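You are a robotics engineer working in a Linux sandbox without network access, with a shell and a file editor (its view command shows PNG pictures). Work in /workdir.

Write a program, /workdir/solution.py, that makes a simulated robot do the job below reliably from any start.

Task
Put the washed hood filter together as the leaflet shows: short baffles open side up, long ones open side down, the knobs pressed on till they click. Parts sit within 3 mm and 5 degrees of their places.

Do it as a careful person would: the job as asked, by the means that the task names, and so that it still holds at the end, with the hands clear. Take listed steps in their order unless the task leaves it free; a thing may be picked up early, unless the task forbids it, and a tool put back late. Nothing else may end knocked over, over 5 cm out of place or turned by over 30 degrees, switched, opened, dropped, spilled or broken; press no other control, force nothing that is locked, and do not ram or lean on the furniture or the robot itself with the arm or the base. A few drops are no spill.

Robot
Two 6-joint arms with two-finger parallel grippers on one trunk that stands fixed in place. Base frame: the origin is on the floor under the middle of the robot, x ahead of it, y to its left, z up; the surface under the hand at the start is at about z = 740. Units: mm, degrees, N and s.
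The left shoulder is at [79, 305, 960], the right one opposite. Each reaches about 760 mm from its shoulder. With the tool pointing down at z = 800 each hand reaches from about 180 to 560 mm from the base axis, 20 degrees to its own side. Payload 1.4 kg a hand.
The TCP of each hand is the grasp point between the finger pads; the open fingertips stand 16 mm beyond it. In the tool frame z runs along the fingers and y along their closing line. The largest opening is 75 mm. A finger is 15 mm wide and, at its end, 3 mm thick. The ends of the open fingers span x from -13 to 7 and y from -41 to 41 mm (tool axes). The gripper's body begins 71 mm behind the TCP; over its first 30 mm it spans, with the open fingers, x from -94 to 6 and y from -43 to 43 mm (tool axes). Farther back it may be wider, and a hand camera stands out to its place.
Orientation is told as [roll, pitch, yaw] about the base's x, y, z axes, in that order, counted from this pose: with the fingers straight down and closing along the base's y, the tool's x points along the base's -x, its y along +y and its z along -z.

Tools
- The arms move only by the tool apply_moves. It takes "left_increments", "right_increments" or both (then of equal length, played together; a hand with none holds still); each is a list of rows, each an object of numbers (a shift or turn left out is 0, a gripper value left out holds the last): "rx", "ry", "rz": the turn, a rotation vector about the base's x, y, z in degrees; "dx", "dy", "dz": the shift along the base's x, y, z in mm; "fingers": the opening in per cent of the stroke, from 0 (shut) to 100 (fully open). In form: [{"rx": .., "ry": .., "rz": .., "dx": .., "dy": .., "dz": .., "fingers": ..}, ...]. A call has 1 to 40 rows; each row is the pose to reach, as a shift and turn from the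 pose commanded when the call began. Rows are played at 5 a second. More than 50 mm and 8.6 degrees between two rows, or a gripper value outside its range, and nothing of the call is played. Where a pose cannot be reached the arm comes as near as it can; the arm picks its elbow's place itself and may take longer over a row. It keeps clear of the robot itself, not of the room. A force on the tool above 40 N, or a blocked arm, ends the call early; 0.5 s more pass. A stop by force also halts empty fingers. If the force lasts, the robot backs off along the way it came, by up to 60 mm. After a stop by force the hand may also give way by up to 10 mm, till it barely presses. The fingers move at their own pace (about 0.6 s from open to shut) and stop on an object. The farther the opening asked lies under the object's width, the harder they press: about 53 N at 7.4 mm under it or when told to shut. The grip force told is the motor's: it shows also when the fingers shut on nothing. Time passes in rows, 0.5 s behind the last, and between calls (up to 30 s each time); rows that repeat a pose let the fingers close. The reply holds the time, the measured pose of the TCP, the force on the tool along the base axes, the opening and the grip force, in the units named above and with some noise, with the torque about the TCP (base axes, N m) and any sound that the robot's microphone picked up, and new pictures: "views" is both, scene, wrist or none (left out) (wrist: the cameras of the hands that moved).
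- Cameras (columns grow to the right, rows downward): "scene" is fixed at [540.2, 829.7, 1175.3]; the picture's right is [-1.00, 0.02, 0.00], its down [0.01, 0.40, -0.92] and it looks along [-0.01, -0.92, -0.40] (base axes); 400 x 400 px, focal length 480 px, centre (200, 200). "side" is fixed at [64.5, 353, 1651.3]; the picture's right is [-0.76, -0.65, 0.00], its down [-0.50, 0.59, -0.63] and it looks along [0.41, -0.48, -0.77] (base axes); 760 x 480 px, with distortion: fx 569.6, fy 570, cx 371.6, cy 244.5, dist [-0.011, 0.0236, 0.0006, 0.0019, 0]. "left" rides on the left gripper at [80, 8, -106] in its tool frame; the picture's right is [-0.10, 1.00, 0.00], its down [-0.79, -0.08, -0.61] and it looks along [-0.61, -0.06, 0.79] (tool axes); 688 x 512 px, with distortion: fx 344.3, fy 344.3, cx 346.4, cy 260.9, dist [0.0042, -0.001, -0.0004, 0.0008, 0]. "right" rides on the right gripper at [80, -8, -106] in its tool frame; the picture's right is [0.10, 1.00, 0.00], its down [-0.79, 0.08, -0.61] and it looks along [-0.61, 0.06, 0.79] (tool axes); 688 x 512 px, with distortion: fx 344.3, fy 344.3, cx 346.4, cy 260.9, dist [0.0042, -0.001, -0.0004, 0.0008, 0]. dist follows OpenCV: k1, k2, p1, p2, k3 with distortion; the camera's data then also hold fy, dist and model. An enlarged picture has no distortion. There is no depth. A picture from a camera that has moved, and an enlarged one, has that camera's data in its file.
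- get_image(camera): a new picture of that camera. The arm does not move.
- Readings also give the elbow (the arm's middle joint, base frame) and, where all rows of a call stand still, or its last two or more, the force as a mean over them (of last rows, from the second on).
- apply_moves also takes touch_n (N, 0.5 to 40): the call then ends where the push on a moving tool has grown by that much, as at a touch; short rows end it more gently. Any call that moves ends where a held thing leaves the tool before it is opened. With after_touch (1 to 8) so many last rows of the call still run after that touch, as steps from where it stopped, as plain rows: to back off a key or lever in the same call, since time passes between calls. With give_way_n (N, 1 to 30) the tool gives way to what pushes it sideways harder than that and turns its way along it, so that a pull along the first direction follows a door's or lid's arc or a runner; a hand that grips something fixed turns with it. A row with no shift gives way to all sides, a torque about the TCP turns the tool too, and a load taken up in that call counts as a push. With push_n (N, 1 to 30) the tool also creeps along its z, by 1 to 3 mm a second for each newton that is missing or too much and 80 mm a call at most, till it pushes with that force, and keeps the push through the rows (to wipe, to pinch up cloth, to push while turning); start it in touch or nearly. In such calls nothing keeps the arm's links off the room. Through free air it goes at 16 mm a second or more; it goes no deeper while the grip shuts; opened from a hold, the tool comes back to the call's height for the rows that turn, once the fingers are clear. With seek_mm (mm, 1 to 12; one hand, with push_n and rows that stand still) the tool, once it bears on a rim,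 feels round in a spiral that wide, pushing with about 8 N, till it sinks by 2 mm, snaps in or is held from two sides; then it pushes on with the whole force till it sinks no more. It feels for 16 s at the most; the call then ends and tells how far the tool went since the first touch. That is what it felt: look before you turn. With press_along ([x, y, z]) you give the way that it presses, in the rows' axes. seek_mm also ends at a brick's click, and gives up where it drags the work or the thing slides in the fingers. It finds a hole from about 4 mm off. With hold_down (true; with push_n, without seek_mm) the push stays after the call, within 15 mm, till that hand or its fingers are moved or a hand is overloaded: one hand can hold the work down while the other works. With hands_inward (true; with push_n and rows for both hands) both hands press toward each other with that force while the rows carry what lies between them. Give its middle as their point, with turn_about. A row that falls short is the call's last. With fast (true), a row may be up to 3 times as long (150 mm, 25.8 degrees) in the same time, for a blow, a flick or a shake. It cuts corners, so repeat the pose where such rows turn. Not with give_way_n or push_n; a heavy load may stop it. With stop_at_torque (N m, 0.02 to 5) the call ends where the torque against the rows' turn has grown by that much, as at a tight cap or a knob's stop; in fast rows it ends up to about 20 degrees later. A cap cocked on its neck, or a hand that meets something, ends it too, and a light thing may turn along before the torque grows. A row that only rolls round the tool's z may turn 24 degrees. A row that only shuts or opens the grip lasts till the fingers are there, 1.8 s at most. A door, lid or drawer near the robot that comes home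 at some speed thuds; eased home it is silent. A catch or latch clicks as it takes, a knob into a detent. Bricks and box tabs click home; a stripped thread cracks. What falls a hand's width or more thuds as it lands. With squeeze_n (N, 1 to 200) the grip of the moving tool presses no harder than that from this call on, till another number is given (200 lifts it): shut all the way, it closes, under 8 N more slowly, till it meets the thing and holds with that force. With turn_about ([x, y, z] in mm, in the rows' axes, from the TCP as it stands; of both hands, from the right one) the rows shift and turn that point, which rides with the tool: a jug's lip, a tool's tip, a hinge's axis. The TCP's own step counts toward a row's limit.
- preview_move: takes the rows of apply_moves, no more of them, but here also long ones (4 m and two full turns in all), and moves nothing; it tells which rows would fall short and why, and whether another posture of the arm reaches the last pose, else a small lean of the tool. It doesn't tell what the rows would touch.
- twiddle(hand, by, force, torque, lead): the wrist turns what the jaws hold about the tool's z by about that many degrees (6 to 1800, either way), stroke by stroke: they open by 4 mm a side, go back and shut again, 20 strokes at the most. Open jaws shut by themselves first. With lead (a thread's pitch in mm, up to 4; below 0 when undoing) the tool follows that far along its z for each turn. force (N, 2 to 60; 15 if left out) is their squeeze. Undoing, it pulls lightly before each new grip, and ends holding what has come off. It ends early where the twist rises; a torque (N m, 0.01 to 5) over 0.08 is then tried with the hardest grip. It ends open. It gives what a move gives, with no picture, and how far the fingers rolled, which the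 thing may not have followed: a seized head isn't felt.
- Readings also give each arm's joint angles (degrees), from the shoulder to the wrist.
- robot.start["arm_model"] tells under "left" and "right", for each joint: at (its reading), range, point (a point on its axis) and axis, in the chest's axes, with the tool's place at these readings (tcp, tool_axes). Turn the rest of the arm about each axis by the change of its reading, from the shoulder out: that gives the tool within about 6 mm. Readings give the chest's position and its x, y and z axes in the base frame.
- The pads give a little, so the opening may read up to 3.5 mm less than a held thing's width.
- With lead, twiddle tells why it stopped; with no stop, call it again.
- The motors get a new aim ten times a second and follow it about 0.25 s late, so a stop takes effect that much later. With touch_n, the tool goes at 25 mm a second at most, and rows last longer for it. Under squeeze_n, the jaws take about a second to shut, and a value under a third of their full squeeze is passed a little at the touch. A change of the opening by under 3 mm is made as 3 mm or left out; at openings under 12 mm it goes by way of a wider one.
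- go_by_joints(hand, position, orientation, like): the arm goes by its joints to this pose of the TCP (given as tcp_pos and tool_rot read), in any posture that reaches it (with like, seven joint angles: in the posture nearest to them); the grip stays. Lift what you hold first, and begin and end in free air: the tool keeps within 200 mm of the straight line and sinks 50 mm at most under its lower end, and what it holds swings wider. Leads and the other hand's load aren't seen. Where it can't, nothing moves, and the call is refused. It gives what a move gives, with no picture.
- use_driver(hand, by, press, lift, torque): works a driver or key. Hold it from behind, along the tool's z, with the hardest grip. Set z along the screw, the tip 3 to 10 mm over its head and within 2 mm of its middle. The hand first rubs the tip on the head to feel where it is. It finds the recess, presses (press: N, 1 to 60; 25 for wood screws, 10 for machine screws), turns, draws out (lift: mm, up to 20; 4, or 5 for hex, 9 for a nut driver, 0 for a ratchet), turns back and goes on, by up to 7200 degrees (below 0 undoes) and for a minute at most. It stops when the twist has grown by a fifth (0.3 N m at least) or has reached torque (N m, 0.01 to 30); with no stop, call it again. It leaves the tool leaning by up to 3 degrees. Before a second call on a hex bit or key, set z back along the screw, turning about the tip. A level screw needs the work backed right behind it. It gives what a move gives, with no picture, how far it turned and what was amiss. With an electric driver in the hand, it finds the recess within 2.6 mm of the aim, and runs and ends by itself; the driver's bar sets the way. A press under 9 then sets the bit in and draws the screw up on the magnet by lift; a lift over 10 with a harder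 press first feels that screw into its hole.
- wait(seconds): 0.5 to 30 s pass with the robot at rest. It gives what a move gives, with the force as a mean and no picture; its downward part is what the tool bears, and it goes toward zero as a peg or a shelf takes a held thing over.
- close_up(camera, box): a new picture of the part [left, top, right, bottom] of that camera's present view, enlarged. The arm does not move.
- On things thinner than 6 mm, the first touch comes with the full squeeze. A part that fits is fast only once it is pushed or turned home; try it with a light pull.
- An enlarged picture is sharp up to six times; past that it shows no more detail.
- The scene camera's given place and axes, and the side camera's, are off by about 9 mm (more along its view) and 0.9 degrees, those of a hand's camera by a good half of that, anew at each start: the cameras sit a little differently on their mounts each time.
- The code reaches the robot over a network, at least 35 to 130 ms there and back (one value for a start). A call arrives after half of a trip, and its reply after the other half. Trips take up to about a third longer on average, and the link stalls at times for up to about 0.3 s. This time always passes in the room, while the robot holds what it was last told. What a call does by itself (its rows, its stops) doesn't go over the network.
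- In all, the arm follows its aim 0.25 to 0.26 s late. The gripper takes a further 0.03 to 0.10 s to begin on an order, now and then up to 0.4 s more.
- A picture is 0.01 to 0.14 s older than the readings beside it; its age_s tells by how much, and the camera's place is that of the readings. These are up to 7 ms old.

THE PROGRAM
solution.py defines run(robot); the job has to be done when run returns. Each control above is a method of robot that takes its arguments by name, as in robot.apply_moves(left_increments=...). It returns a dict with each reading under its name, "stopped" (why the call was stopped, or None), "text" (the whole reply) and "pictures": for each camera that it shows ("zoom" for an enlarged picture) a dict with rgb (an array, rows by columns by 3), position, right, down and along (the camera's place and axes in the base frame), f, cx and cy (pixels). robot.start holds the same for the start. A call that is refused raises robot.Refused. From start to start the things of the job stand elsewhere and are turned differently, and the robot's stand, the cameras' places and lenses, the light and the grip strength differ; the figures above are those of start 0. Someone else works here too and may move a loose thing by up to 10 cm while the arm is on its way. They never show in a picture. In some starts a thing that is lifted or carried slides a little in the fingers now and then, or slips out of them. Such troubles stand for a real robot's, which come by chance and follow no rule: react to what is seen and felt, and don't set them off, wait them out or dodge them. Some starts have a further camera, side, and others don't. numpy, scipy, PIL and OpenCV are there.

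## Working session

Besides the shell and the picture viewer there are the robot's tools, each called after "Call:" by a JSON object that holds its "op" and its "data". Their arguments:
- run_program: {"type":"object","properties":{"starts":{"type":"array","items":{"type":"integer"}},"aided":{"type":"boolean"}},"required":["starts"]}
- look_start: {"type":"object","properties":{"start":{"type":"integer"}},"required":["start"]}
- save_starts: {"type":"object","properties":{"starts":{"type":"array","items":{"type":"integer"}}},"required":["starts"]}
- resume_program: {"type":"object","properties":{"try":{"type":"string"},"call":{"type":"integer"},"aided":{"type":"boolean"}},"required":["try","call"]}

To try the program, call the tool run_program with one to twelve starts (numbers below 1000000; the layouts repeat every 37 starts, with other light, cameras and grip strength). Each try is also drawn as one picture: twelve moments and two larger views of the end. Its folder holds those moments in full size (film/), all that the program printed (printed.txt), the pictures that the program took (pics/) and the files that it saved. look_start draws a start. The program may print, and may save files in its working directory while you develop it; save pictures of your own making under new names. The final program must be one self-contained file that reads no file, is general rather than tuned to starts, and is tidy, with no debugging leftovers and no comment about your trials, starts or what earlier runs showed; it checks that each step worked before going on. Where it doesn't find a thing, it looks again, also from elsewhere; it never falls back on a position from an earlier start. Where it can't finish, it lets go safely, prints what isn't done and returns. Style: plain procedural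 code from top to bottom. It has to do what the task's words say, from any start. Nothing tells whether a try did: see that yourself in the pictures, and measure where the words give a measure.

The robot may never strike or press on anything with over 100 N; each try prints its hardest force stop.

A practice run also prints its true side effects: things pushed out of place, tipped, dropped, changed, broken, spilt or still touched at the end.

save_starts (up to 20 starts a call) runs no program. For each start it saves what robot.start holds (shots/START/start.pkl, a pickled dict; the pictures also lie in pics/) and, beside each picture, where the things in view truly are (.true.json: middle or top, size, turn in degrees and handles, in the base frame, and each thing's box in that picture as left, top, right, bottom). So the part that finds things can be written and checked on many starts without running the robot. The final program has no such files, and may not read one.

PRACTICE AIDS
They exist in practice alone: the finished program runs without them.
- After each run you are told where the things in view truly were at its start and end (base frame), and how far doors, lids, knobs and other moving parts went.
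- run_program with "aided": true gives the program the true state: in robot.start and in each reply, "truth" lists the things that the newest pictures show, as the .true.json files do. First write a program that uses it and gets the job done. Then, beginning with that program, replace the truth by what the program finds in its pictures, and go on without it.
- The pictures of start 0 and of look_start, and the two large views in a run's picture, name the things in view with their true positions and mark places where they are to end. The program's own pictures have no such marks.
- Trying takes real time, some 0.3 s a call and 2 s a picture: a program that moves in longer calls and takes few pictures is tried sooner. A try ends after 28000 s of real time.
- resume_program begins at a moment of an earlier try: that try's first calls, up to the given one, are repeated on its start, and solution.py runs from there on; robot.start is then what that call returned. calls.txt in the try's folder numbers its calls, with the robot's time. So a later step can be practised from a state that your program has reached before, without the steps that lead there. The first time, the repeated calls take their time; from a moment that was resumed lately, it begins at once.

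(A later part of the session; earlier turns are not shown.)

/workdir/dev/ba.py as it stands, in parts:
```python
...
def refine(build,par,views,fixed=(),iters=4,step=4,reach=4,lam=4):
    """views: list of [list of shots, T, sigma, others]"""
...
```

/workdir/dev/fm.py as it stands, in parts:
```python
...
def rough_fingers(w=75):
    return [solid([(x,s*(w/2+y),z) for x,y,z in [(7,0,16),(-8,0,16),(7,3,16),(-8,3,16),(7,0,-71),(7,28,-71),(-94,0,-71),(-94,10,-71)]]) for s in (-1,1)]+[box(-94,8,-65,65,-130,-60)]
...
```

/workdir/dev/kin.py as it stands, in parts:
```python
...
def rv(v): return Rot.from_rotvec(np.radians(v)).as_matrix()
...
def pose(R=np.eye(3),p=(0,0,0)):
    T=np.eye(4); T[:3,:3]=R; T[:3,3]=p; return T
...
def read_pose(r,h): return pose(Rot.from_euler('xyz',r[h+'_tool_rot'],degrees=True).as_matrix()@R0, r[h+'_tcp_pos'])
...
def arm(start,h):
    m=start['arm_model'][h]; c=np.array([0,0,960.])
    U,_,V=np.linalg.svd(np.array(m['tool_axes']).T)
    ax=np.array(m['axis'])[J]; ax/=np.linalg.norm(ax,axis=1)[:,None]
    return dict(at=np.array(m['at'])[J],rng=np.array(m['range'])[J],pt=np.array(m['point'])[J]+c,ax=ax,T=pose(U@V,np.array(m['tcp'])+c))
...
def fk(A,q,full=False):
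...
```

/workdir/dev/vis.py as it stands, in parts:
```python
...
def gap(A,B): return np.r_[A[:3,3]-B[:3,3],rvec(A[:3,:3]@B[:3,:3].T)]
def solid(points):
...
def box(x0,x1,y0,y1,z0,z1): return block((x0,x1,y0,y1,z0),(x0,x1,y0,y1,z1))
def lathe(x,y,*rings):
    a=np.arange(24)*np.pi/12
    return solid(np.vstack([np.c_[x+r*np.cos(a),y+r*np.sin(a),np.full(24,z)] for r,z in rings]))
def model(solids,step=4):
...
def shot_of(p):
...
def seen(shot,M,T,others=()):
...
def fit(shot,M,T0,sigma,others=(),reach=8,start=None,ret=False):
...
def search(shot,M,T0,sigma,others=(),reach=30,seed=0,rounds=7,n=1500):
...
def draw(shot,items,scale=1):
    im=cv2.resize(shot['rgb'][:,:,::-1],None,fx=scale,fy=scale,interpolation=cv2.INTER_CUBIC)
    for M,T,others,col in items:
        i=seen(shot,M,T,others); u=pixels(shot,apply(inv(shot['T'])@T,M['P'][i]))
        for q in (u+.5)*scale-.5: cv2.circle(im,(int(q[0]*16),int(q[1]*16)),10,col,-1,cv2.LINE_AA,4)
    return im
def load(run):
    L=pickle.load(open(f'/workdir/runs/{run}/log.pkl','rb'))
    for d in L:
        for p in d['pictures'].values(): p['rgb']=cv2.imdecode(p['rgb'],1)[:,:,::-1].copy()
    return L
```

View /workdir/start0/pics/000_side.png

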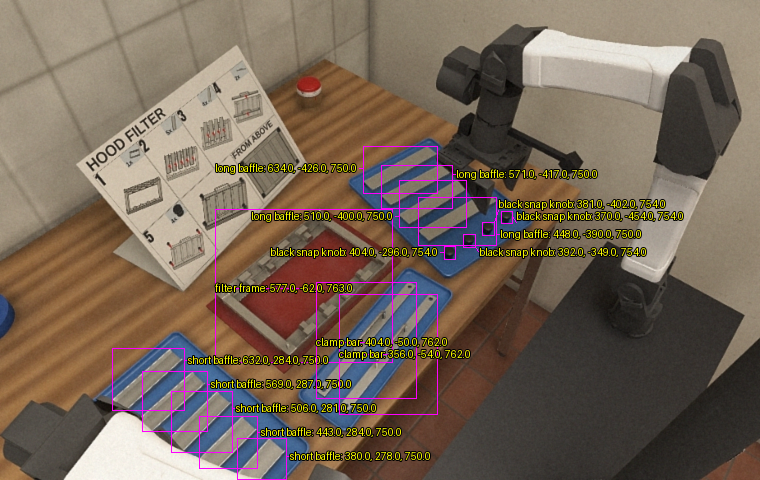

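View /workdir/start0/pics/000_left.png

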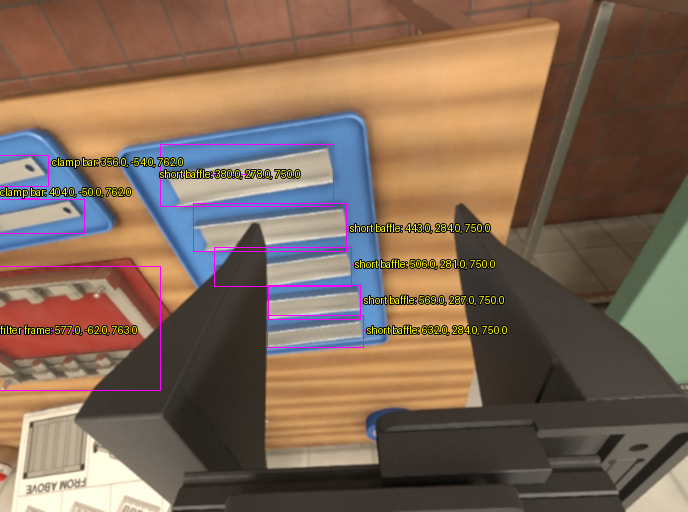

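```bash
cd /workdir; cat dev/summ.py dev/ke.py; python dev/summ.py 2>&1 | head -40; python -c "
import json
d=json.load(open('shots/0/pics/000_side.true.json'))
print(json.dumps(d)[:3000])"; ls shots/0/pics
```

```text
import json,glob,pickle,sys,os
for s in sorted(int(x) for x in os.listdir('shots')):
    st=pickle.load(open(f'shots/{s}/start.pkl','rb'))
    th={}
    for f in glob.glob(f'shots/{s}/pics/*.true.json'):
        for t in json.load(open(f))['things']:
            th[(t['name'],tuple(t['centre']))]=t
    print('== start',s,[c for c in ('scene','side','left','right') if c in st['pictures']], 'L',st['left_tcp_pos'],'R',st['right_tcp_pos'],'chest',st['chest position'], 'scene',st['pictures']['scene']['position'], st['pictures']['scene']['rgb'].shape)
    names=sorted(set(k[0] for k in th))
    for n in names:
        l=[t for k,t in th.items() if k[0]==n]
        print('   ',n,l[0]['size'],l[0]['foot_top_z'],[(int(t['centre'][0]),int(t['centre'][1]),int(t['yaw']),t['tilt']) for t in l])
from vis import *
from scipy.optimize import least_squares
par,fits=pickle.load(open('fits2.pkl','rb'))
for run in ('004_start0','004_start9','004_start17'):
    L=load(run); F=[t for t in L[0]['truth'] if t['name']=='filter frame'][0]
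    T0=pose(rv([0,0,F['yaw']+90]),F['centre'][:2]+[744]); D={}
    for r,k,h,T in fits:
        if r!=run: continue
        d=L[k]; s=shot_of(d['pictures'][h]); A=arm(L[0],h)
        CT=pose(np.array([[-.097,.995,0],[-.79,-.077,-.608],[-.605,-.059,.794]]).T*np.array([[1,1,1]]),[0,0,0])
        q=np.array(d[h+'_joint angles'])[J]; Tr=read_pose(d,h); q,e=ik(A,Tr,q,margin=-5)
        D.setdefault(h,[]).append((q,Tr,s['T'],inv(s['T'])@T))
    def grav(A,q):
        T,Jm,P=fk(A,q,True); ax=Jm[3:].T; mid=[(P[1]+P[2])/2,(P[2]+P[3])/2,P[3]*.5+P[4]*.5,P[5],apply(T,[-40,0,-100])]; m=[1.4,1.0,.45,.4,.8]
        return np.array([sum(ax[j]@np.cross((mid[i]-P[j])/1000,[0,0,-9.8*m[i]]) for i in range(5) if i+1>=j) for j in range(6)])
    for mode in ('off','off+cam','off+cam+grav','off+cam+base','off+cam+grav+base'):
        def unpack(x): return {h:x[3+24*i:27+24*i] for i,h in enumerate(('left','right'))}
        def res(x):
            TF=nudge(T0,np.r_[x[:2],0,0,0,x[2]]); out=[]
            for h,y in unpack(x).items():
                A=arm(L[0],h)
                for q,Tr,Tc,CF in D[h]:
                    dq=y[:6]+(y[12:18]*grav(A,q) if 'grav' in mode else 0)
                    T=fk(A,q+dq)@inv(fk(A,q))@Tc
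                    if 'cam' in mode: T=T@pose(rv(y[9:12]),y[6:9])
                    if 'base' in mode: T=pose(np.eye(3),A['pt'][0])@pose(rv(y[21:24]),y[18:21])@pose(np.eye(3),-A['pt'][0])@T
                    out+=list(gap(T@CF,TF)*[1,1,1,3,3,3])
            return np.r_[out,x[:3]*1,.02*x[3:]]
        s=least_squares(res,np.zeros(51),max_nfev=8); e=s.fun[:-51].reshape(-1,6)/[1,1,1,3,3,3]
        print(run,mode,e.std(0))
        if mode in('off+cam+grav',):
            for h,y in unpack(s.x).items(): print('    ',h,y[:6],y[6:12],y[12:18])
== start 0 ['scene', 'side', 'left', 'right'] L [309.4, 377.5, 960.8] R [327.3, -284.8, 982.9] chest [0.2, 0.1, 960.2] scene [ 540.2  829.7 1175.3] (400, 400, 3)
    black snap knob [22.0, 22.0, 20.0] [744.0, 764.0] [(404, -296, -102, 0), (392, -349, -102, 0), (381, -402, -102, 0), (370, -454, -102, 0)]
    clamp bar [282.0, 18.0, 36.0] [744.0, 780.0] [(356, -54, -85, 0), (404, -50, -85, 0)]
    filter frame [284.0, 201.0, 38.0] [744.0, 782.0] [(577, -62, -90, 0)]
    long baffle [34.0, 191.0, 13.0] [744.0, 757.0] [(448, -390, -13, 0), (510, -400, -11, 0), (571, -417, -13, 0), (634, -426, -11, 0)]
    short baffle [34.0, 160.0, 13.0] [744.0, 757.0] [(380, 278, 2, 0), (443, 284, 0, 0), (506, 281, 2, 0), (569, 287, 0, 0), (632, 284, 2, 0)]
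== start 1 ['scene', 'side', 'left', 'right'] L [304.0, 384.3, 961.2] R [304.0, -286.5, 962.4] chest [0.1, 0.1, 960.1] scene [-146.2 1486.3 1197.6] (400, 400, 3)
    black snap knob [22.0, 22.0, 20.0] [744.0, 764.0] [(427, -298, -91, 0), (426, -352, -91, 0), (425, -406, -91, 0), (424, -460, -91, 0)]
    clamp bar [282.0, 18.0, 36.0] [744.0, 780.0] [(405, -47, -92, 0), (453, -49, -92, 0)]
    filter frame [284.0, 201.0, 38.0] [744.0, 782.0] [(614, -60, -90, 0)]
    long baffle [34.0, 191.0, 13.0] [744.0, 757.0] [(488, -382, -2, 0), (551, -379, 0, 0), (614, -384, -2, 0), (677, -381, 0, 0)]
    short baffle [34.0, 160.0, 13.0] [744.0, 757.0] [(424, 283, -2, 0), (487, 283, -4, 0), (550, 275, -2, 0), (613, 276, -4, 0), (675, 268, -2, 0)]
== start 2 ['scene', 'side', 'left', 'right'] L [281.8, 436.0, 1004.8] R [343.3, -193.7, 962.5] chest [0.0, 0.1, 959.9] scene [ 136.   961.9 1154.8] (400, 400, 3)
    black snap knob [22.0, 22.0, 20.0] [744.0, 764.0] [(393, -183, -92, 0), (391, -237, -92, 0), (389, -291, -92, 0), (387, -345, -92, 0)]
    clamp bar [282.0, 18.0, 36.0] [744.0, 780.0] [(308, 133, -89, 0), (356, 134, -89, 0)]
    filter frame [284.0, 201.0, 38.0] [744.0, 782.0] [(538, 91, -91, 0)]
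    long baffle [34.0, 191.0, 13.0] [744.0, 757.0] [(453, -269, -3, 0), (516, -267, -1, 0), (579, -274, -3, 0), (642, -272, -1, 0)]
    short baffle [34.0, 160.0, 13.0] [744.0, 757.0] [(341, 449, 4, 0), (403, 456, 2, 0), (466, 454, 4, 0), (529, 461, 2, 0), (592, 460, 4, 0)]
== start 3 ['scene', 'side', 'left', 'right'] L [292.6, 416.7, 961.9] R [310.1, -243.4, 993.4] chest [-0.2, 0.0, 960.0] scene [  31.9 1239.4 1118.3] (400, 400, 3)
    black snap knob [22.0, 22.0, 20.0] [744.0, 764.0] [(404, -206, -103, 0), (392, -259, -103, 0), (379, -311, -103, 0), (367, -364, -103, 0)]
    clamp bar [282.0, 18.0, 36.0] [744.0, 780.0] [(357, 83, -90, 0), (405, 83, -90, 0)]
    filter frame [284.0, 201.0, 38.0] [744.0, 782.0] [(562, 50, -90, 0)]
    long baffle [34.0, 191.0, 13.0] [744.0, 757.0] [(446, -302, -14, 0), (508, -313, -12, 0), (569, -331, -14, 0), (631, -342, -12, 0)]
    short baffle [34.0, 160.0, 13.0] [744.0, 757.0] [(363, 388, 3, 0), (426, 394, 1, 0), (489, 391, 3, 0), (552, 397, 1, 0), (615, 395, 3, 0)]
== start 4 ['scene', 'side', 'left', 'right'] L [304.8, 380.6, 959.1] R [311.7, -357.1, 999.8] chest [-0.0, -0.2, 960.1] scene [ 753.1  800.  1262.4] (400, 400, 3)
    black snap knob [22.0, 22.0, 20.0] [744.0, 764.0] [(368, -287, -94, 0), (364, -341, -94, 0), (360, -395, -94, 0), (355, -449, -94, 0)]
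    clamp bar [282.0, 18.0, 36.0] [744.0, 780.0] [(299, -54, -88, 0), (347, -52, -88, 0)]
    filter frame [284.0, 201.0, 38.0] [744.0, 782.0] [(525, -35, -90, 0)]
    long baffle [34.0, 191.0, 13.0] [744.0, 757.0] [(424, -375, -5, 0), (487, -375, -3, 0), (550, -384, -5, 0), (613, -385, -3, 0)]
    short baffle [34.0, 160.0, 13.0] [744.0, 757.0] [(390, 302, 4, 0), (453, 309, 2, 0), (516, 308, 4, 0), (579, 314, 2, 0), (642, 313, 4, 0)]
== start 5 ['scene', 'side', 'left', 'right'] L [300.9, 399.4, 958.8] R [347.1, -339.2, 962.5] chest [0.0, 0.0, 959.9] scene [ 658.3  893.3 1241.4] (400, 400, 3)
    black snap knob [22.0, 22.0, 20.0] [744.0, 764.0] [(407, -262, -105, 0), (393, -314, -105, 0), (379, -366, -105, 0), (365, -419, -105, 0)]
    clamp bar [282.0, 18.0, 36.0] [744.0, 780.0] [(364, 35, -84, 0), (412, 40, -84, 0)]
    filter frame [284.0, 201.0, 38.0] [744.0, 782.0] [(598, 8, -89, 0)]
    long baffle [34.0, 191.0, 13.0] [744.0, 757.0] [(446, -359, -16, 0), (508, -371, -14, 0), (568, -391, -16, 0), (630, -403, -14, 0)]
    short baffle [34.0, 160.0, 13.0] [744.0, 757.0] [(445, 352, 1, 0), (508, 357, -1, 0), (571, 353, 1, 0), (634, 358, -1, 0), (697, 354, 1, 0)]
== start 6 ['scene', 'side', 'left', 'right'] L [294.2, 412.6, 960.3] R [320.5, -230.3, 962.5] chest [-0.1, 0.1, 959.9] scene [ 611.7  937.5 1194.9] (400, 400, 3)
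    black snap knob [22.0, 22.0, 20.0] [744.0, 764.0] [(311, -221, -93, 0), (308, -275, -93, 0), (306, -329, -93, 0), (303, -383, -93, 0)]
    clamp bar [282.0, 18.0, 36.0] [744.0, 780.0] [(317, 57, -89, 0), (365, 58, -89, 0)]
    filter frame [284.0, 201.0, 38.0] [744.0, 782.0] [(531, 44, -87, 0)]
{"time_s": 0.0, "things": [{"name": "filter frame", "centre": [577.0, -62.0, 763.0], "size": [284.0, 201.0, 38.0], "yaw": -90.0, "tilt": 0, "foot_top_z": [744.0, 782.0], "box": [215, 209, 392, 362]}, {"name": "short baffle", "centre": [380.0, 278.0, 750.0], "size": [34.0, 160.0, 13.0], "yaw": 2.0, "tilt": 0, "foot_top_z": [744.0, 757.0], "box": [237, 438, 286, 479]}, {"name": "short baffle", "centre": [443.0, 284.0, 750.0], "size": [34.0, 160.0, 13.0], "yaw": 0.0, "tilt": 0, "foot_top_z": [744.0, 757.0], "box": [199, 416, 257, 468]}, {"name": "short baffle", "centre": [506.0, 281.0, 750.0], "size": [34.0, 160.0, 13.0], "yaw": 2.0, "tilt": 0, "foot_top_z": [744.0, 757.0], "box": [171, 391, 232, 452]}, {"name": "short baffle", "centre": [569.0, 287.0, 750.0], "size": [34.0, 160.0, 13.0], "yaw": 0.0, "tilt": 0, "foot_top_z": [744.0, 757.0], "box": [142, 371, 207, 431]}, {"name": "short baffle", "centre": [632.0, 284.0, 750.0], "size": [34.0, 160.0, 13.0], "yaw": 2.0, "tilt": 0, "foot_top_z": [744.0, 757.0], "box": [112, 348, 184, 410]}, {"name": "long baffle", "centre": [448.0, -390.0, 750.0], "size": [34.0, 191.0, 13.0], "yaw": -13.0, "tilt": 0, "foot_top_z": [744.0, 757.0], "box": [418, 197, 496, 245]}, {"name": "long baffle", "centre": [510.0, -400.0, 750.0], "size": [34.0, 191.0, 13.0], "yaw": -11.0, "tilt": 0, "foot_top_z": [744.0, 757.0], "box": [399, 180, 466, 227]}, {"name": "long baffle", "centre": [571.0, -417.0, 750.0], "size": [34.0, 191.0, 13.0], "yaw": -13.0, "tilt":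 0, "foot_top_z": [744.0, 757.0], "box": [381, 165, 452, 208]}, {"name": "long baffle", "centre": [634.0, -426.0, 750.0], "size": [34.0, 191.0, 13.0], "yaw": -11.0, "tilt": 0, "foot_top_z": [744.0, 757.0], "box": [363, 146, 437, 193]}, {"name": "clamp bar", "centre": [356.0, -54.0, 762.0], "size": [282.0, 18.0, 36.0], "yaw": -85.0, "tilt": 0, "foot_top_z": [744.0, 780.0], "box": [339, 294, 437, 414]}, {"name": "clamp bar", "centre": [404.0, -50.0, 762.0], "size": [282.0, 18.0, 36.0], "yaw": -85.0, "tilt": 0, "foot_top_z": [744.0, 780.0], "box": [316, 282, 416, 398]}, {"name": "black snap knob", "centre": [404.0, -296.0, 754.0], "size": [22.0, 22.0, 20.0], "yaw": -102.0, "tilt": 0, "foot_top_z": [744.0, 764.0], "box": [444, 246, 455, 259]}, {"name": "black snap knob", "centre": [392.0, -349.0, 754.0], "size": [22.0, 22.0, 20.0], "yaw": -102.0, "tilt": 0, "foot_top_z": [744.0, 764.0], "box": [463, 234, 475, 247]}, {"name": "black snap knob", "centre": [381.0, -402.0, 754.0], "size": [22.0, 22.0, 20.0], "yaw": -102.0, "tilt": 0, "foot_top_z": [744.0, 764.0], "box": [482, 222, 494, 235]}, {"name": "black snap knob", "centre": [370.0, -454.0, 754.0], "size": [22.0, 22.0, 20.0], "yaw": -102.0, "tilt": 0, "foot_top_z": [744.0, 764.0], "box": [501, 211, 512, 223]}]}
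000_left.json
000_left.png
000_left.true.json
000_right.json
000_right.png
000_right.true.json
000_scene.json
000_scene.png
000_scene.true.json
000_side.json
000_side.png
000_side.true.json
```

```bash
cd /workdir; cat > dev/lay.py <<'E'
import json,glob,pickle,os,numpy as np
def layout(s):
    th={}
    for f in glob.glob(f'/workdir/shots/{s}/pics/*.true.json'):
        for t in json.load(open(f))['things']: th[(t['name'],tuple(t['centre']))]=t
    out={}
    for k,t in th.items(): out.setdefault(k[0],[]).append(t)
    return out
if __name__=='__main__':
    for s in range(20):
        L=layout(s); g=lambda n:sorted((int(t['centre'][0]),int(t['centre'][1]),int(t['yaw'])) for t in L.get(n,[]))
        k=sorted(g('black snap knob'),key=lambda a:a[1])
        print(s,'F',g('filter frame')[0],'S',g('short baffle')[0],g('short baffle')[-1][:2],'L',g('long baffle')[0],g('long baffle')[-1][:2],'B',g('clamp bar')[0],'K',k[0][:2],k[-1][:2])
E
python dev/lay.py; cd dev; python -c "
from vis import *
L=load('006_start15')
for k,d in enumerate(L):
    if d['pictures']: print(k,d['tag'],list(d['pictures']),end='; ')
print(L[0]['arm_model']['left']['range'])
ims=[d['pictures']['zoom']['rgb'][:,:,::-1] for d in L if 'zoom' in d['pictures']]
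ims=[cv2.resize(i,(344,256),interpolation=cv2.INTER_AREA) for i in ims]
while len(ims)%4: ims.append(ims[0]*0)
cv2.imwrite('m.png',np.vstack([np.hstack(ims[i:i+4]) for i in range(0,len(ims),4)]))
"
```

```text
0 F (577, -62, -90) S (380, 278, 2) (632, 284) L (448, -390, -13) (634, -426) B (356, -54, -85) K (370, -454) (404, -296)
1 F (614, -60, -90) S (424, 283, -2) (675, 268) L (488, -382, -2) (677, -381) B (405, -47, -92) K (424, -460) (427, -298)
2 F (538, 91, -91) S (341, 449, 4) (592, 460) L (453, -269, -3) (642, -272) B (308, 133, -89) K (387, -345) (393, -183)
3 F (562, 50, -90) S (363, 388, 3) (615, 395) L (446, -302, -14) (631, -342) B (357, 83, -90) K (367, -364) (404, -206)
4 F (525, -35, -90) S (390, 302, 4) (642, 313) L (424, -375, -5) (613, -385) B (299, -54, -88) K (355, -449) (368, -287)
5 F (598, 8, -89) S (445, 352, 1) (697, 354) L (446, -359, -16) (630, -403) B (364, 35, -84) K (365, -419) (407, -262)
6 F (531, 44, -87) S (336, 425, -5) (587, 398) L (370, -307, -4) (559, -312) B (317, 57, -89) K (303, -383) (311, -221)
7 F (592, 51, -101) S (386, 398, 6) (637, 420) L (433, -319, 2) (621, -304) B (350, 39, -88) K (374, -401) (365, -240)
8 F (570, 47, -89) S (362, 387, -3) (613, 371) L (435, -305, -7) (623, -322) B (357, 33, -90) K (363, -377) (381, -216)
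9 F (564, 42, -90) S (485, 417, -3) (737, 400) L (461, -301, -13) (647, -335) B (350, 74, -91) K (384, -365) (417, -207)
10 F (548, 40, -91) S (378, 388, 1) (630, 388) L (381, -295, 0) (570, -288) B (299, 59, -94) K (319, -375) (316, -213)
11 F (604, 31, -86) S (370, 383, 0) (622, 377) L (461, -280, 2) (649, -264) B (340, 47, -89) K (403, -362) (393, -201)
12 F (548, 109, -91) S (363, 441, 1) (615, 440) L (388, -248, -6) (576, -261) B (307, 118, -85) K (318, -322) (332, -160)
13 F (526, 11, -86) S (349, 329, 10) (598, 368) L (396, -365, -9) (584, -388) B (307, 10, -91) K (323, -435) (346, -274)
14 F (623, 96, -89) S (423, 432, 12) (670, 480) L (504, -270, 2) (692, -257) B (394, 121, -88) K (445, -353) (437, -191)
15 F (524, 114, -88) S (335, 435, 5) (586, 452) L (387, -265, 9) (572, -227) B (297, 115, -90) K (339, -354) (310, -194)
16 F (537, -51, -88) S (346, 271, 6) (597, 293) L (422, -378, -1) (611, -375) B (315, -60, -94) K (359, -456) (360, -294)
17 F (526, 146, -89) S (335, 474, 10) (584, 512) L (410, -203, -3) (599, -204) B (294, 144, -92) K (345, -280) (349, -118)
18 F (587, 82, -104) S (361, 430, 4) (612, 445) L (463, -235, -5) (652, -244) B (343, 92, -92) K (395, -310) (405, -148)
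19 F (562, 0, -90) S (440, 368, -3) (691, 350) L (440, -364, -7) (628, -380) B (352, 4, -89) K (369, -436) (386, -275)
0 start ['scene', 'right', 'left', 'side']; 1 fscene ['zoom']; 2 fownleft ['zoom']; 3 fownright ['zoom']; 4 knob ['right']; 5 zoomknob ['zoom']; 6 knob ['right']; 7 zoomknob ['zoom']; 8 knob ['right']; 9 zoomknob ['zoom']; 10 knob ['right']; 11 zoomknob ['zoom']; 12 long ['right']; 13 zoomlong ['zoom']; 14 long ['right']; 15 zoomlong ['zoom']; 16 long ['right']; 17 zoomlong ['zoom']; 19 short ['left']; 20 zoomshort ['zoom']; 21 short ['left']; 22 zoomshort ['zoom']; 23 short ['left']; 24 zoomshort ['zoom']; 26 bar ['left']; 27 zoombar ['zoom']; 28 bar ['left']; 29 zoombar ['zoom']; 30 bar ['left']; 31 zoombar ['zoom']; 32 bar ['left']; 33 zoombar ['zoom']; 34 bar ['left']; 35 zoombar ['zoom']; 38 side ['left']; 39 zoomside ['zoom']; 41 side ['left']; 42 zoomside ['zoom']; [[-148.0, 173.0], [-88.0, 118.0], [0.0, 0.0], [2.0, 175.0], [-88.0, 88.0], [2.0, 178.0], [-118.0, 118.0]]
```

View /workdir/dev/m.png

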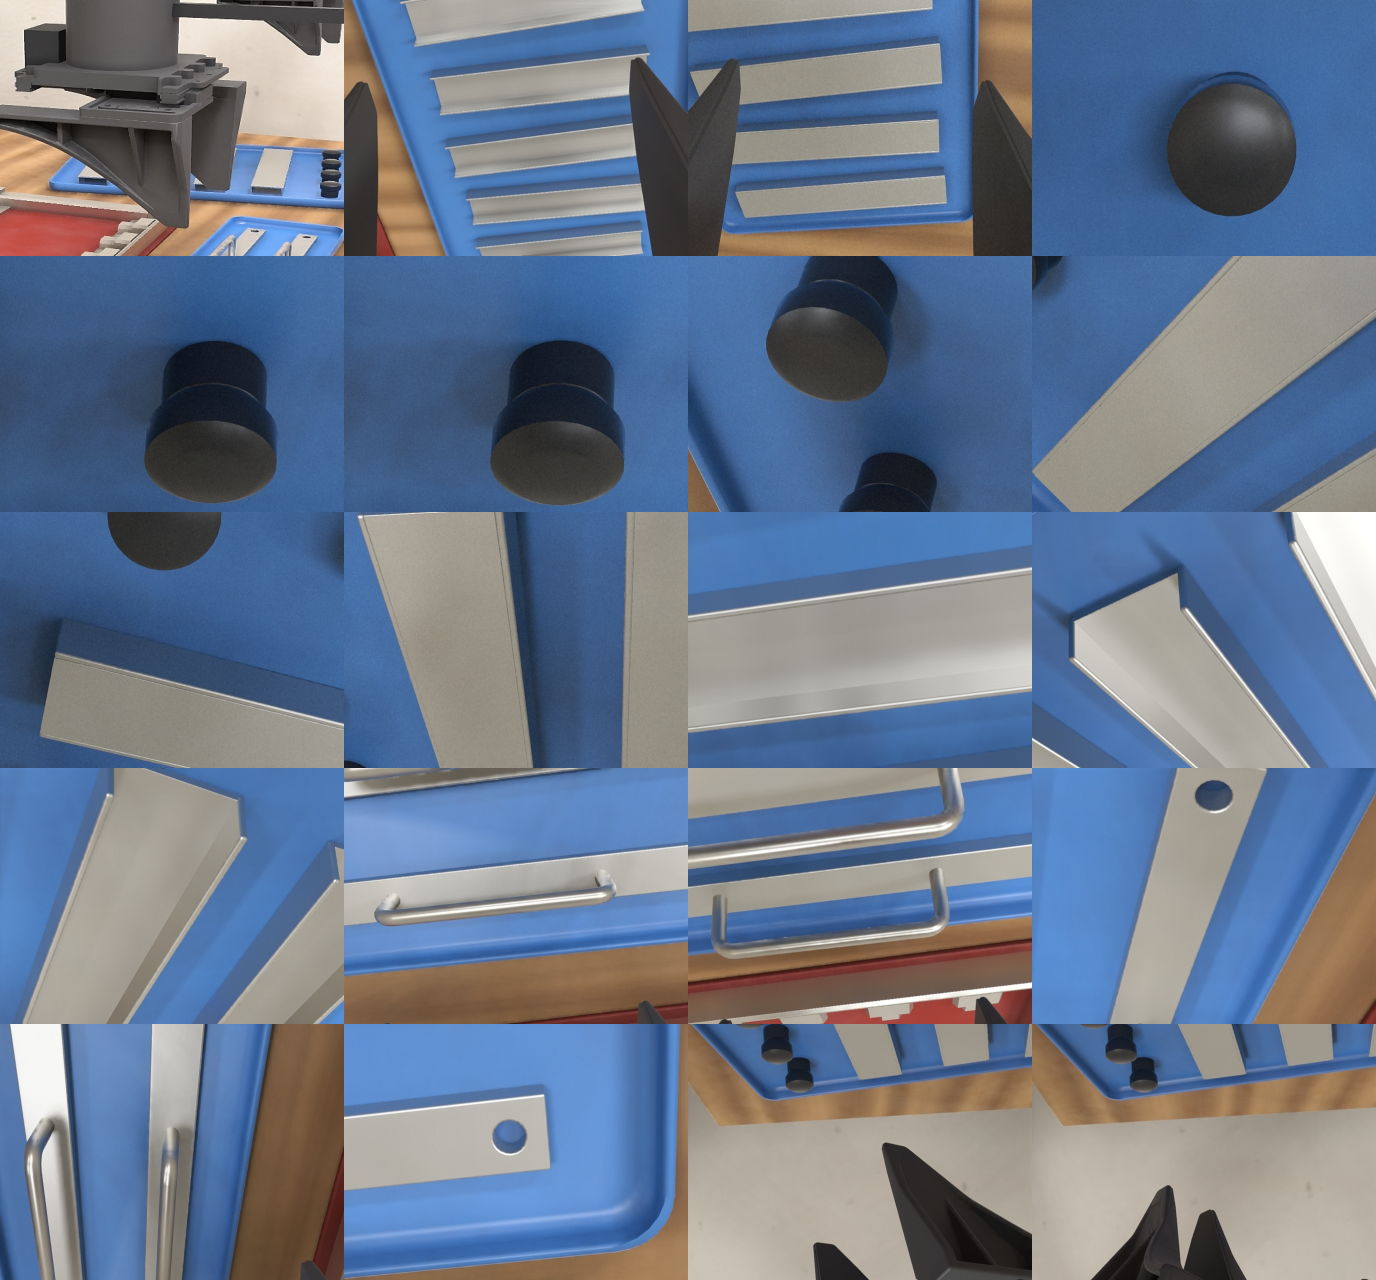

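```bash
cd /workdir/dev; cat > pm.py <<'E'
from vis import *
import ba, fm, sys
def rod_solid(a,b,r,n=16):
    a=np.array(a,float);b=np.array(b,float); d=(b-a)/np.linalg.norm(b-a); e=np.array([1.,0,0]); f=np.cross(d,e)
    t=np.arange(n)*2*np.pi/n; ring=r*(np.cos(t)[:,None]*e+np.sin(t)[:,None]*f)
    return solid(np.vstack([a+ring,b+ring]))
def short(v):
    g=type('o',(),v); return [box(-g.l,g.l,-g.w+g.t,g.w-g.t,0,g.t)]+[box(-g.l,g.l,s*(g.w-g.t),s*g.w,0,g.h) for s in (-1,1)]
def long(v):
    g=type('o',(),v); return [box(-g.l,g.l,-g.w,g.w,0,g.h)]
def knob(v):
    g=type('o',(),v); return [lathe(0,0,(g.r0,0),(g.r0,g.z1+1)),lathe(0,0,(g.r0,g.z1),(g.r1,g.z2),(g.r1,g.z3),(g.r4,g.z4))]
def bar(v):
    g=type('o',(),v)
    return [box(-g.w,g.w,-g.l,g.l,0,g.t),rod_solid((0,-g.hy+4,g.hz),(0,g.hy-4,g.hz),g.r)]+[rod_solid((0,s*g.hy,g.t-1),(0,s*g.hy,g.hz-4),g.r) for s in (-1,1)]
P0=dict(short=dict(l=80,w=17,t=1.5,h=13),long=dict(l=95.5,w=17,h=13),knob=dict(r0=8.5,z1=10,r1=11,z2=12.5,z3=18,r4=5,z4=20),bar=dict(w=9,l=141,t=5,hy=45,hz=33,r=3))
NM=dict(short='short baffle',long='long baffle',knob='black snap knob',bar='clamp bar')
if __name__=='__main__':
    L=load('006_start15'); truth={}
    for d in L:
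        for t in d.get('truth',[]): truth[(t['name'],tuple(t['centre']))]=t
    kind=sys.argv[1]; build=globals()[kind]; M=model(build(P0[kind]),2); views=[]
    for k,d in enumerate(L):
        if d['tag']!=kind: continue
        h=list(d['pictures'])[0]; s=shot_of(d['pictures'][h]); z=shot_of(L[k+1]['pictures']['zoom']); oth=[(fm.rough_fingers(d[h+'_width']),read_pose(d,h),4)]
        for (n,c),t in truth.items():
            if n!=NM[kind]: continue
            T0=pose(rv([0,0,t['yaw']+(90 if kind!='knob' else 0)]),list(c[:2])+[744])
            if len(seen(s,M,T0,oth))<40: continue
            sg=[8,8,5,2,2,2] if kind!='knob' else [8,8,4,2,2,.01]
            best=max((fit(s,M,T0,sg,oth,reach=6,start=search(s,M,T0,sg,oth,reach=50,seed=sd)) for sd in range(3)),key=lambda a:a[1])
            print(k,round(best[1],2),gap(best[0],T0),len(seen(z,M,best[0],oth)))
            if best[1]>.4: views.append([[s,z],best[0],sg,oth])
    pickle.dump(views,open(f'/tmp/v_{kind}.pkl','wb'))
    par=ba.refine(build,P0[kind],views,fixed=dict(short=('w',),long=('w',),knob=('r1',),bar=('w',))[kind],iters=6,step=2,lam=1)
    M=model(build(par),1); vs=[v for v in views if len(seen(v[0][1],M,v[1],v[3]))>60][:4]
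    ims=[cv2.resize(draw(v[0][1],[(M,v[1],v[3],(0,255,0))]),(516,384)) for v in vs]
    while len(ims)<4: ims.append(ims[0]*0)
    cv2.imwrite(f'm_{kind}.png',np.vstack([np.hstack(ims[:2]),np.hstack(ims[2:])]))
E
for k in short long knob bar; do echo == $k; python pm.py $k 2>&1 | tail -22; done
python -c "
from kin import *
np.set_printoptions(precision=2,suppress=True)
S=pickle.load(open('../shots/0/start.pkl','rb'))
for h in ('left','right'):
    A=arm(S,h); T,Jm,P=fk(A,[0,0,90,0,90,0],True); print(np.c_[P,Jm[3:].T]); print(T)
"
```

```text
== short
19 0.71 [ 1.05  1.64 -1.96  0.1  -0.28 -0.9 ] 0
19 0.64 [ 1.51  2.18  2.04  1.31 -1.71 -0.73] 228
19 0.71 [ 3.08  2.84  0.9   1.72 -1.77 -0.57] 21
19 0.67 [ 5.42  0.06  2.46  1.38 -1.95 -0.92] 0
19 0.64 [10.55 -2.08  1.11  0.98 -0.26 -0.99] 0
21 0.78 [ 6.85 -2.34  2.59  1.89 -1.01 -0.11] 72
21 0.69 [ 8.34 -1.42  4.7   2.1  -2.6   0.04] 274
21 0.69 [ 7.8  -2.08  7.84  2.01 -3.03 -0.02] 43
21 0.7 [ 7.93 -2.78 11.16  1.8  -3.03 -0.11] 0
21 0.53 [ 1.74 12.78 13.25 -0.41 -2.25  0.04] 0
23 0.74 [-9.37  8.79 -3.27  1.36  0.98 -1.05] 0
23 0.69 [-8.27  8.21 -2.93  1.49  0.24 -1.33] 284
23 0.69 [-8.11  6.8  -3.62  1.44  0.03 -1.49] 150
23 0.67 [-5.91  5.7  -3.83  1.29 -0.44 -1.91] 0
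23 0.66 [-7.63  4.77 -1.9   1.04 -0.63 -1.94] 0
0 0.69 0.52
1 0.699 0.33
2 0.697 0.22
3 0.702 0.06
4 0.706 0.24
5 0.707 0.07
{'l': 80.83, 'w': 17, 't': 1.4, 'h': 12.96}
== long
12 0.83 [ -1.87   2.81 -10.62   1.8    0.51   2.31] 120
12 0.54 [-6.02  3.69 -1.98 -2.4   3.1  -0.38] 44
12 0.7 [-1.8  -3.79 -6.94  0.34 -1.78 -0.41] 0
12 0.82 [ 0.04  0.21 -7.3   1.02 -2.13 -0.97] 0
14 0.79 [ 8.32  0.82  0.75  0.74 -4.25  5.16] 125
14 0.79 [ 6.36  4.98  5.64  0.3  -4.48  4.76] 0
14 0.74 [-4.52  6.56 13.5  -0.43 -4.    3.17] 0
14 0.8 [ 8.62 10.32 12.48 -0.72 -5.32  1.16] 0
16 0.66 [ -4.55   7.63 -14.24   3.47   0.63   2.53] 148
16 0.76 [ -3.71   2.96 -10.37   2.33   2.89   2.29] 47
16 0.67 [ -3.65   2.41 -10.52   2.71  -0.6    1.55] 0
16 0.61 [  1.82  -4.85 -12.95   1.75  -1.46   0.11] 0
0 0.738 0.94
1 0.738 0.57
2 0.741 0.39
3 0.741 0.25
4 0.742 0.18
5 0.742 0.08
{'l': 97.91, 'w': 17, 'h': 13.03}
== knob
4 0.5 [ 3.41  4.23 -7.2  -1.81  0.84  0.  ] 115
4 0.59 [  8.27   7.67 -12.5    1.6   -1.06  -0.  ] 0
4 0.18 [ 0.15 -8.08 -2.65 -0.58  1.18  0.  ] 0
6 0.68 [ 5.42  7.84  1.97  1.16 -2.48 -0.  ] 0
6 0.63 [ 9.3   8.32  0.9   0.78 -1.99  0.  ] 143
6 0.34 [ 0.96 11.07  4.59 -0.39 -1.11  0.  ] 0
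6 0.35 [15.5   7.67  5.96 -3.25  0.6  -0.01] 0
8 0.67 [ 4.68  7.63  1.84  0.98 -2.22  0.  ] 0
8 0.67 [ 8.5   8.18  0.83  0.92 -1.59 -0.  ] 143
8 0.42 [12.7   9.53 -3.05  0.75  1.52 -0.  ] 0
8 0.31 [19.62  5.3   4.17 -0.03 -0.92  0.  ] 0
10 0.35 [-4.99  6.61 -3.25 -0.01 -0.82  0.  ] 0
10 0.31 [-2.79 12.42 -0.58 -0.8   0.38 -0.  ] 114
10 0.38 [  6.82 -14.37   8.23  -3.61   0.98   0.02] 0
10 0.47 [-3.49 15.63 -3.32  0.68 -0.35  0.  ] 0
0 0.589 0.13
1 0.595 0.11
2 0.69 0.06
3 0.608 0.06
4 0.696 0.05
5 0.697 0.04
{'r0': 8.76, 'z1': 9.79, 'r1': 11, 'z2': 12.05, 'z3': 17.84, 'r4': 5.0, 'z4': 19.78}
== bar
26 0.62 [-0.43 -0.67 -3.02  0.28 -1.35 -0.08] 64
26 0.59 [ 0.4  -4.62 -2.59  0.13 -1.97 -0.01] 775
28 0.58 [  1.82 -14.06   5.1   -1.02  -4.63   0.68] 503
28 0.6 [  1.86 -13.58   7.59  -1.22  -5.45   0.51] 823
30 0.72 [-1.35  5.5  -0.7   0.31 -0.94 -0.32] 0
30 0.59 [ 0.03  1.76 -3.58  0.22 -3.09 -0.49] 139
32 0.64 [-3.91 -5.97 -3.55 -1.29  0.68  0.09] 458
32 0.6 [-1.96 -2.89  2.17 -0.34 -1.83 -0.2 ] 448
34 0.47 [ 3.72  3.73 -2.85 -1.82 -3.39  0.04] 0
34 0.55 [ 3.09 -3.54  0.39  0.5  -3.18  0.3 ] 95
0 0.598 0.7
1 0.6 0.48
2 0.604 0.42
3 0.603 0.41
4 0.602 0.36
5 0.603 0.22
{'w': 9, 'l': 143.59, 't': 5.51, 'hy': 45.81, 'hz': 34.12, 'r': 2.85}
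[[  60.    300.    919.1     0.      0.     -1.  ]
 [  80.03  299.99  960.      0.      1.      0.  ]
 [  80.02  299.98 1223.96    0.      1.      0.  ]
 [ 325.03  299.97 1284.01    0.      1.     -0.  ]
 [ 399.01  299.96 1323.51   -0.      0.      1.  ]
 [ 434.33  299.97 1284.     -1.      0.      0.  ]]
[[  -0.      0.      1.    565.39]
 [  -0.      1.     -0.    300.01]
 [  -1.     -0.     -0.   1239.96]
 [   0.      0.      0.      1.  ]]
[[  60.   -300.    919.1     0.      0.      1.  ]
 [  80.02 -300.01  960.     -0.      1.      0.  ]
 [  79.96 -299.99 1224.03   -0.      1.      0.  ]
 [ 325.   -299.93 1284.02   -0.      1.     -0.  ]
 [ 399.02 -300.03 1323.52   -0.     -0.     -1.  ]
 [ 434.3  -299.95 1284.08    1.      0.     -0.  ]]
[[  -0.     -0.      1.    565.39]
 [  -0.      1.      0.   -300.  ]
 [  -1.     -0.     -0.   1240.04]
 [   0.      0.      0.      1.  ]]
```

```bash
cd /workdir/dev; df -h /workdir | tail -1; cat > pm2.py <<'E'
from pm import *
for kind in ('short','long','knob','bar'):
    views=pickle.load(open(f'/tmp/v_{kind}.pkl','rb')); build=globals()[kind]
    views=[v for v in views if fit(v[0][0],model(build(P0[kind]),2),v[1],v[2],v[3],reach=4)[1]>.5 or kind=='knob' and len(seen(v[0][1],model(build(P0[kind]),2),v[1],v[3]))>50 and v is views[0]]
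    import io,contextlib
    with contextlib.redirect_stdout(io.StringIO()):
        par=ba.refine(build,P0[kind],views,fixed=dict(short=('l',),long=('l',),knob=('r1',),bar=('l',))[kind],iters=7,step=2,lam=1)
    print(kind,par)
    M=model(build(par),2); vs=[v for v in views if len(seen(v[0][1],M,v[1],v[3]))>60][-2:]
    ims=[cv2.resize(draw(v[0][1],[(M,v[1],v[3],(0,255,0))]),(516,384)) for v in vs]
    cv2.imwrite(f'm_{kind}.png',np.hstack(ims))
r=lambda k:cv2.imread(f'm_{k}.png')
cv2.imwrite('m.png',np.vstack([np.hstack([r('short'),r('long')[:,516:]]),np.hstack([r('bar'),r('knob')[:,516:]])]))
ims=[]
for i in range(20):
    st=pickle.load(open(f'../shots/{i}/start.pkl','rb')); ims.append(cv2.resize(st['pictures']['left' if i%2 else 'right']['rgb'][:,:,::-1],(275,205),interpolation=cv2.INTER_AREA))
cv2.imwrite('m2.png',np.vstack([np.hstack(ims[i:i+5]) for i in range(0,20,5)]))
E
python pm2.py; python ke.py 2>&1 | tail -21
```

```text
/dev/vda        252G  1.8G   80G   3% /
short {'l': 80, 'w': 16.84, 't': 1.36, 'h': 12.84}
long {'l': 95.5, 'w': 16.55, 'h': 12.75}
knob {'r0': 8.77, 'z1': 9.66, 'r1': 11, 'z2': 12.01, 'z3': 17.79, 'r4': 4.97, 'z4': 19.76}
bar {'w': 8.83, 'l': 141, 't': 5.5, 'hy': 44.99, 'hz': 33.62, 'r': 2.74}
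004_start0 off [1.78 2.42 0.92 0.24 0.16 0.13]
004_start0 off+cam [0.76 1.12 0.69 0.27 0.14 0.11]
004_start0 off+cam+grav [0.74 0.97 0.35 0.21 0.16 0.12]
     left [ 0.75 -4.83 12.22 -4.92 -0.81 -5.48] [-11.69 -10.47   7.59  -0.26   2.72  -3.35] [ 0.    0.18 -1.67  2.49 -4.27 -1.22]
     right [-0.38 -4.88  3.13 -2.09 -1.13 -0.01] [-0.2  -5.03  0.11 -0.14 -0.72  0.84] [ 0.    0.17  0.03 -0.04  3.04 -4.32]
004_start0 off+cam+base [0.28 0.58 0.3  0.12 0.11 0.09]
004_start0 off+cam+grav+base [0.31 0.53 0.23 0.11 0.07 0.09]
004_start9 off [1.23 2.01 1.15 0.19 0.17 0.11]
004_start9 off+cam [0.49 0.84 0.59 0.16 0.11 0.13]
004_start9 off+cam+grav [0.49 0.8  0.45 0.11 0.11 0.11]
     left [-0.55 -2.79  1.59 -0.31 -0.98 -0.67] [-7.61 -7.64  2.93 -1.02  1.77 -1.68] [-0.    0.13 -0.11  0.85  2.43  3.38]
     right [-0.25 -0.65 -1.46 -0.43  0.73 -1.94] [ 9.55  1.6  -9.   -0.34 -1.29  1.95] [-0.    0.01  0.41  0.21  0.86 10.54]
004_start9 off+cam+base [0.46 0.66 0.34 0.08 0.09 0.11]
004_start9 off+cam+grav+base [0.46 0.61 0.25 0.09 0.07 0.09]
004_start17 off [1.78 1.98 1.3  0.27 0.22 0.13]
004_start17 off+cam [0.63 0.76 0.8  0.13 0.11 0.14]
004_start17 off+cam+grav [0.53 0.78 0.51 0.12 0.11 0.11]
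     left [ 0.12  0.78 -1.87  0.8   0.26  2.99] [ 4.23 -5.68  0.93  0.6  -2.8   3.61] [-0.   -0.04  0.23  0.2  -0.32 -7.78]
     right [ 0.32 -5.23  7.56 -3.1   0.13  9.47] [-11.19  -5.98  12.33  -0.6    3.91  -4.99] [-0.    0.16 -0.53  0.05  2.24 12.71]
004_start17 off+cam+base [0.44 0.7  0.38 0.07 0.08 0.09]
004_start17 off+cam+grav+base [0.38 0.66 0.35 0.06 0.07 0.09]
```

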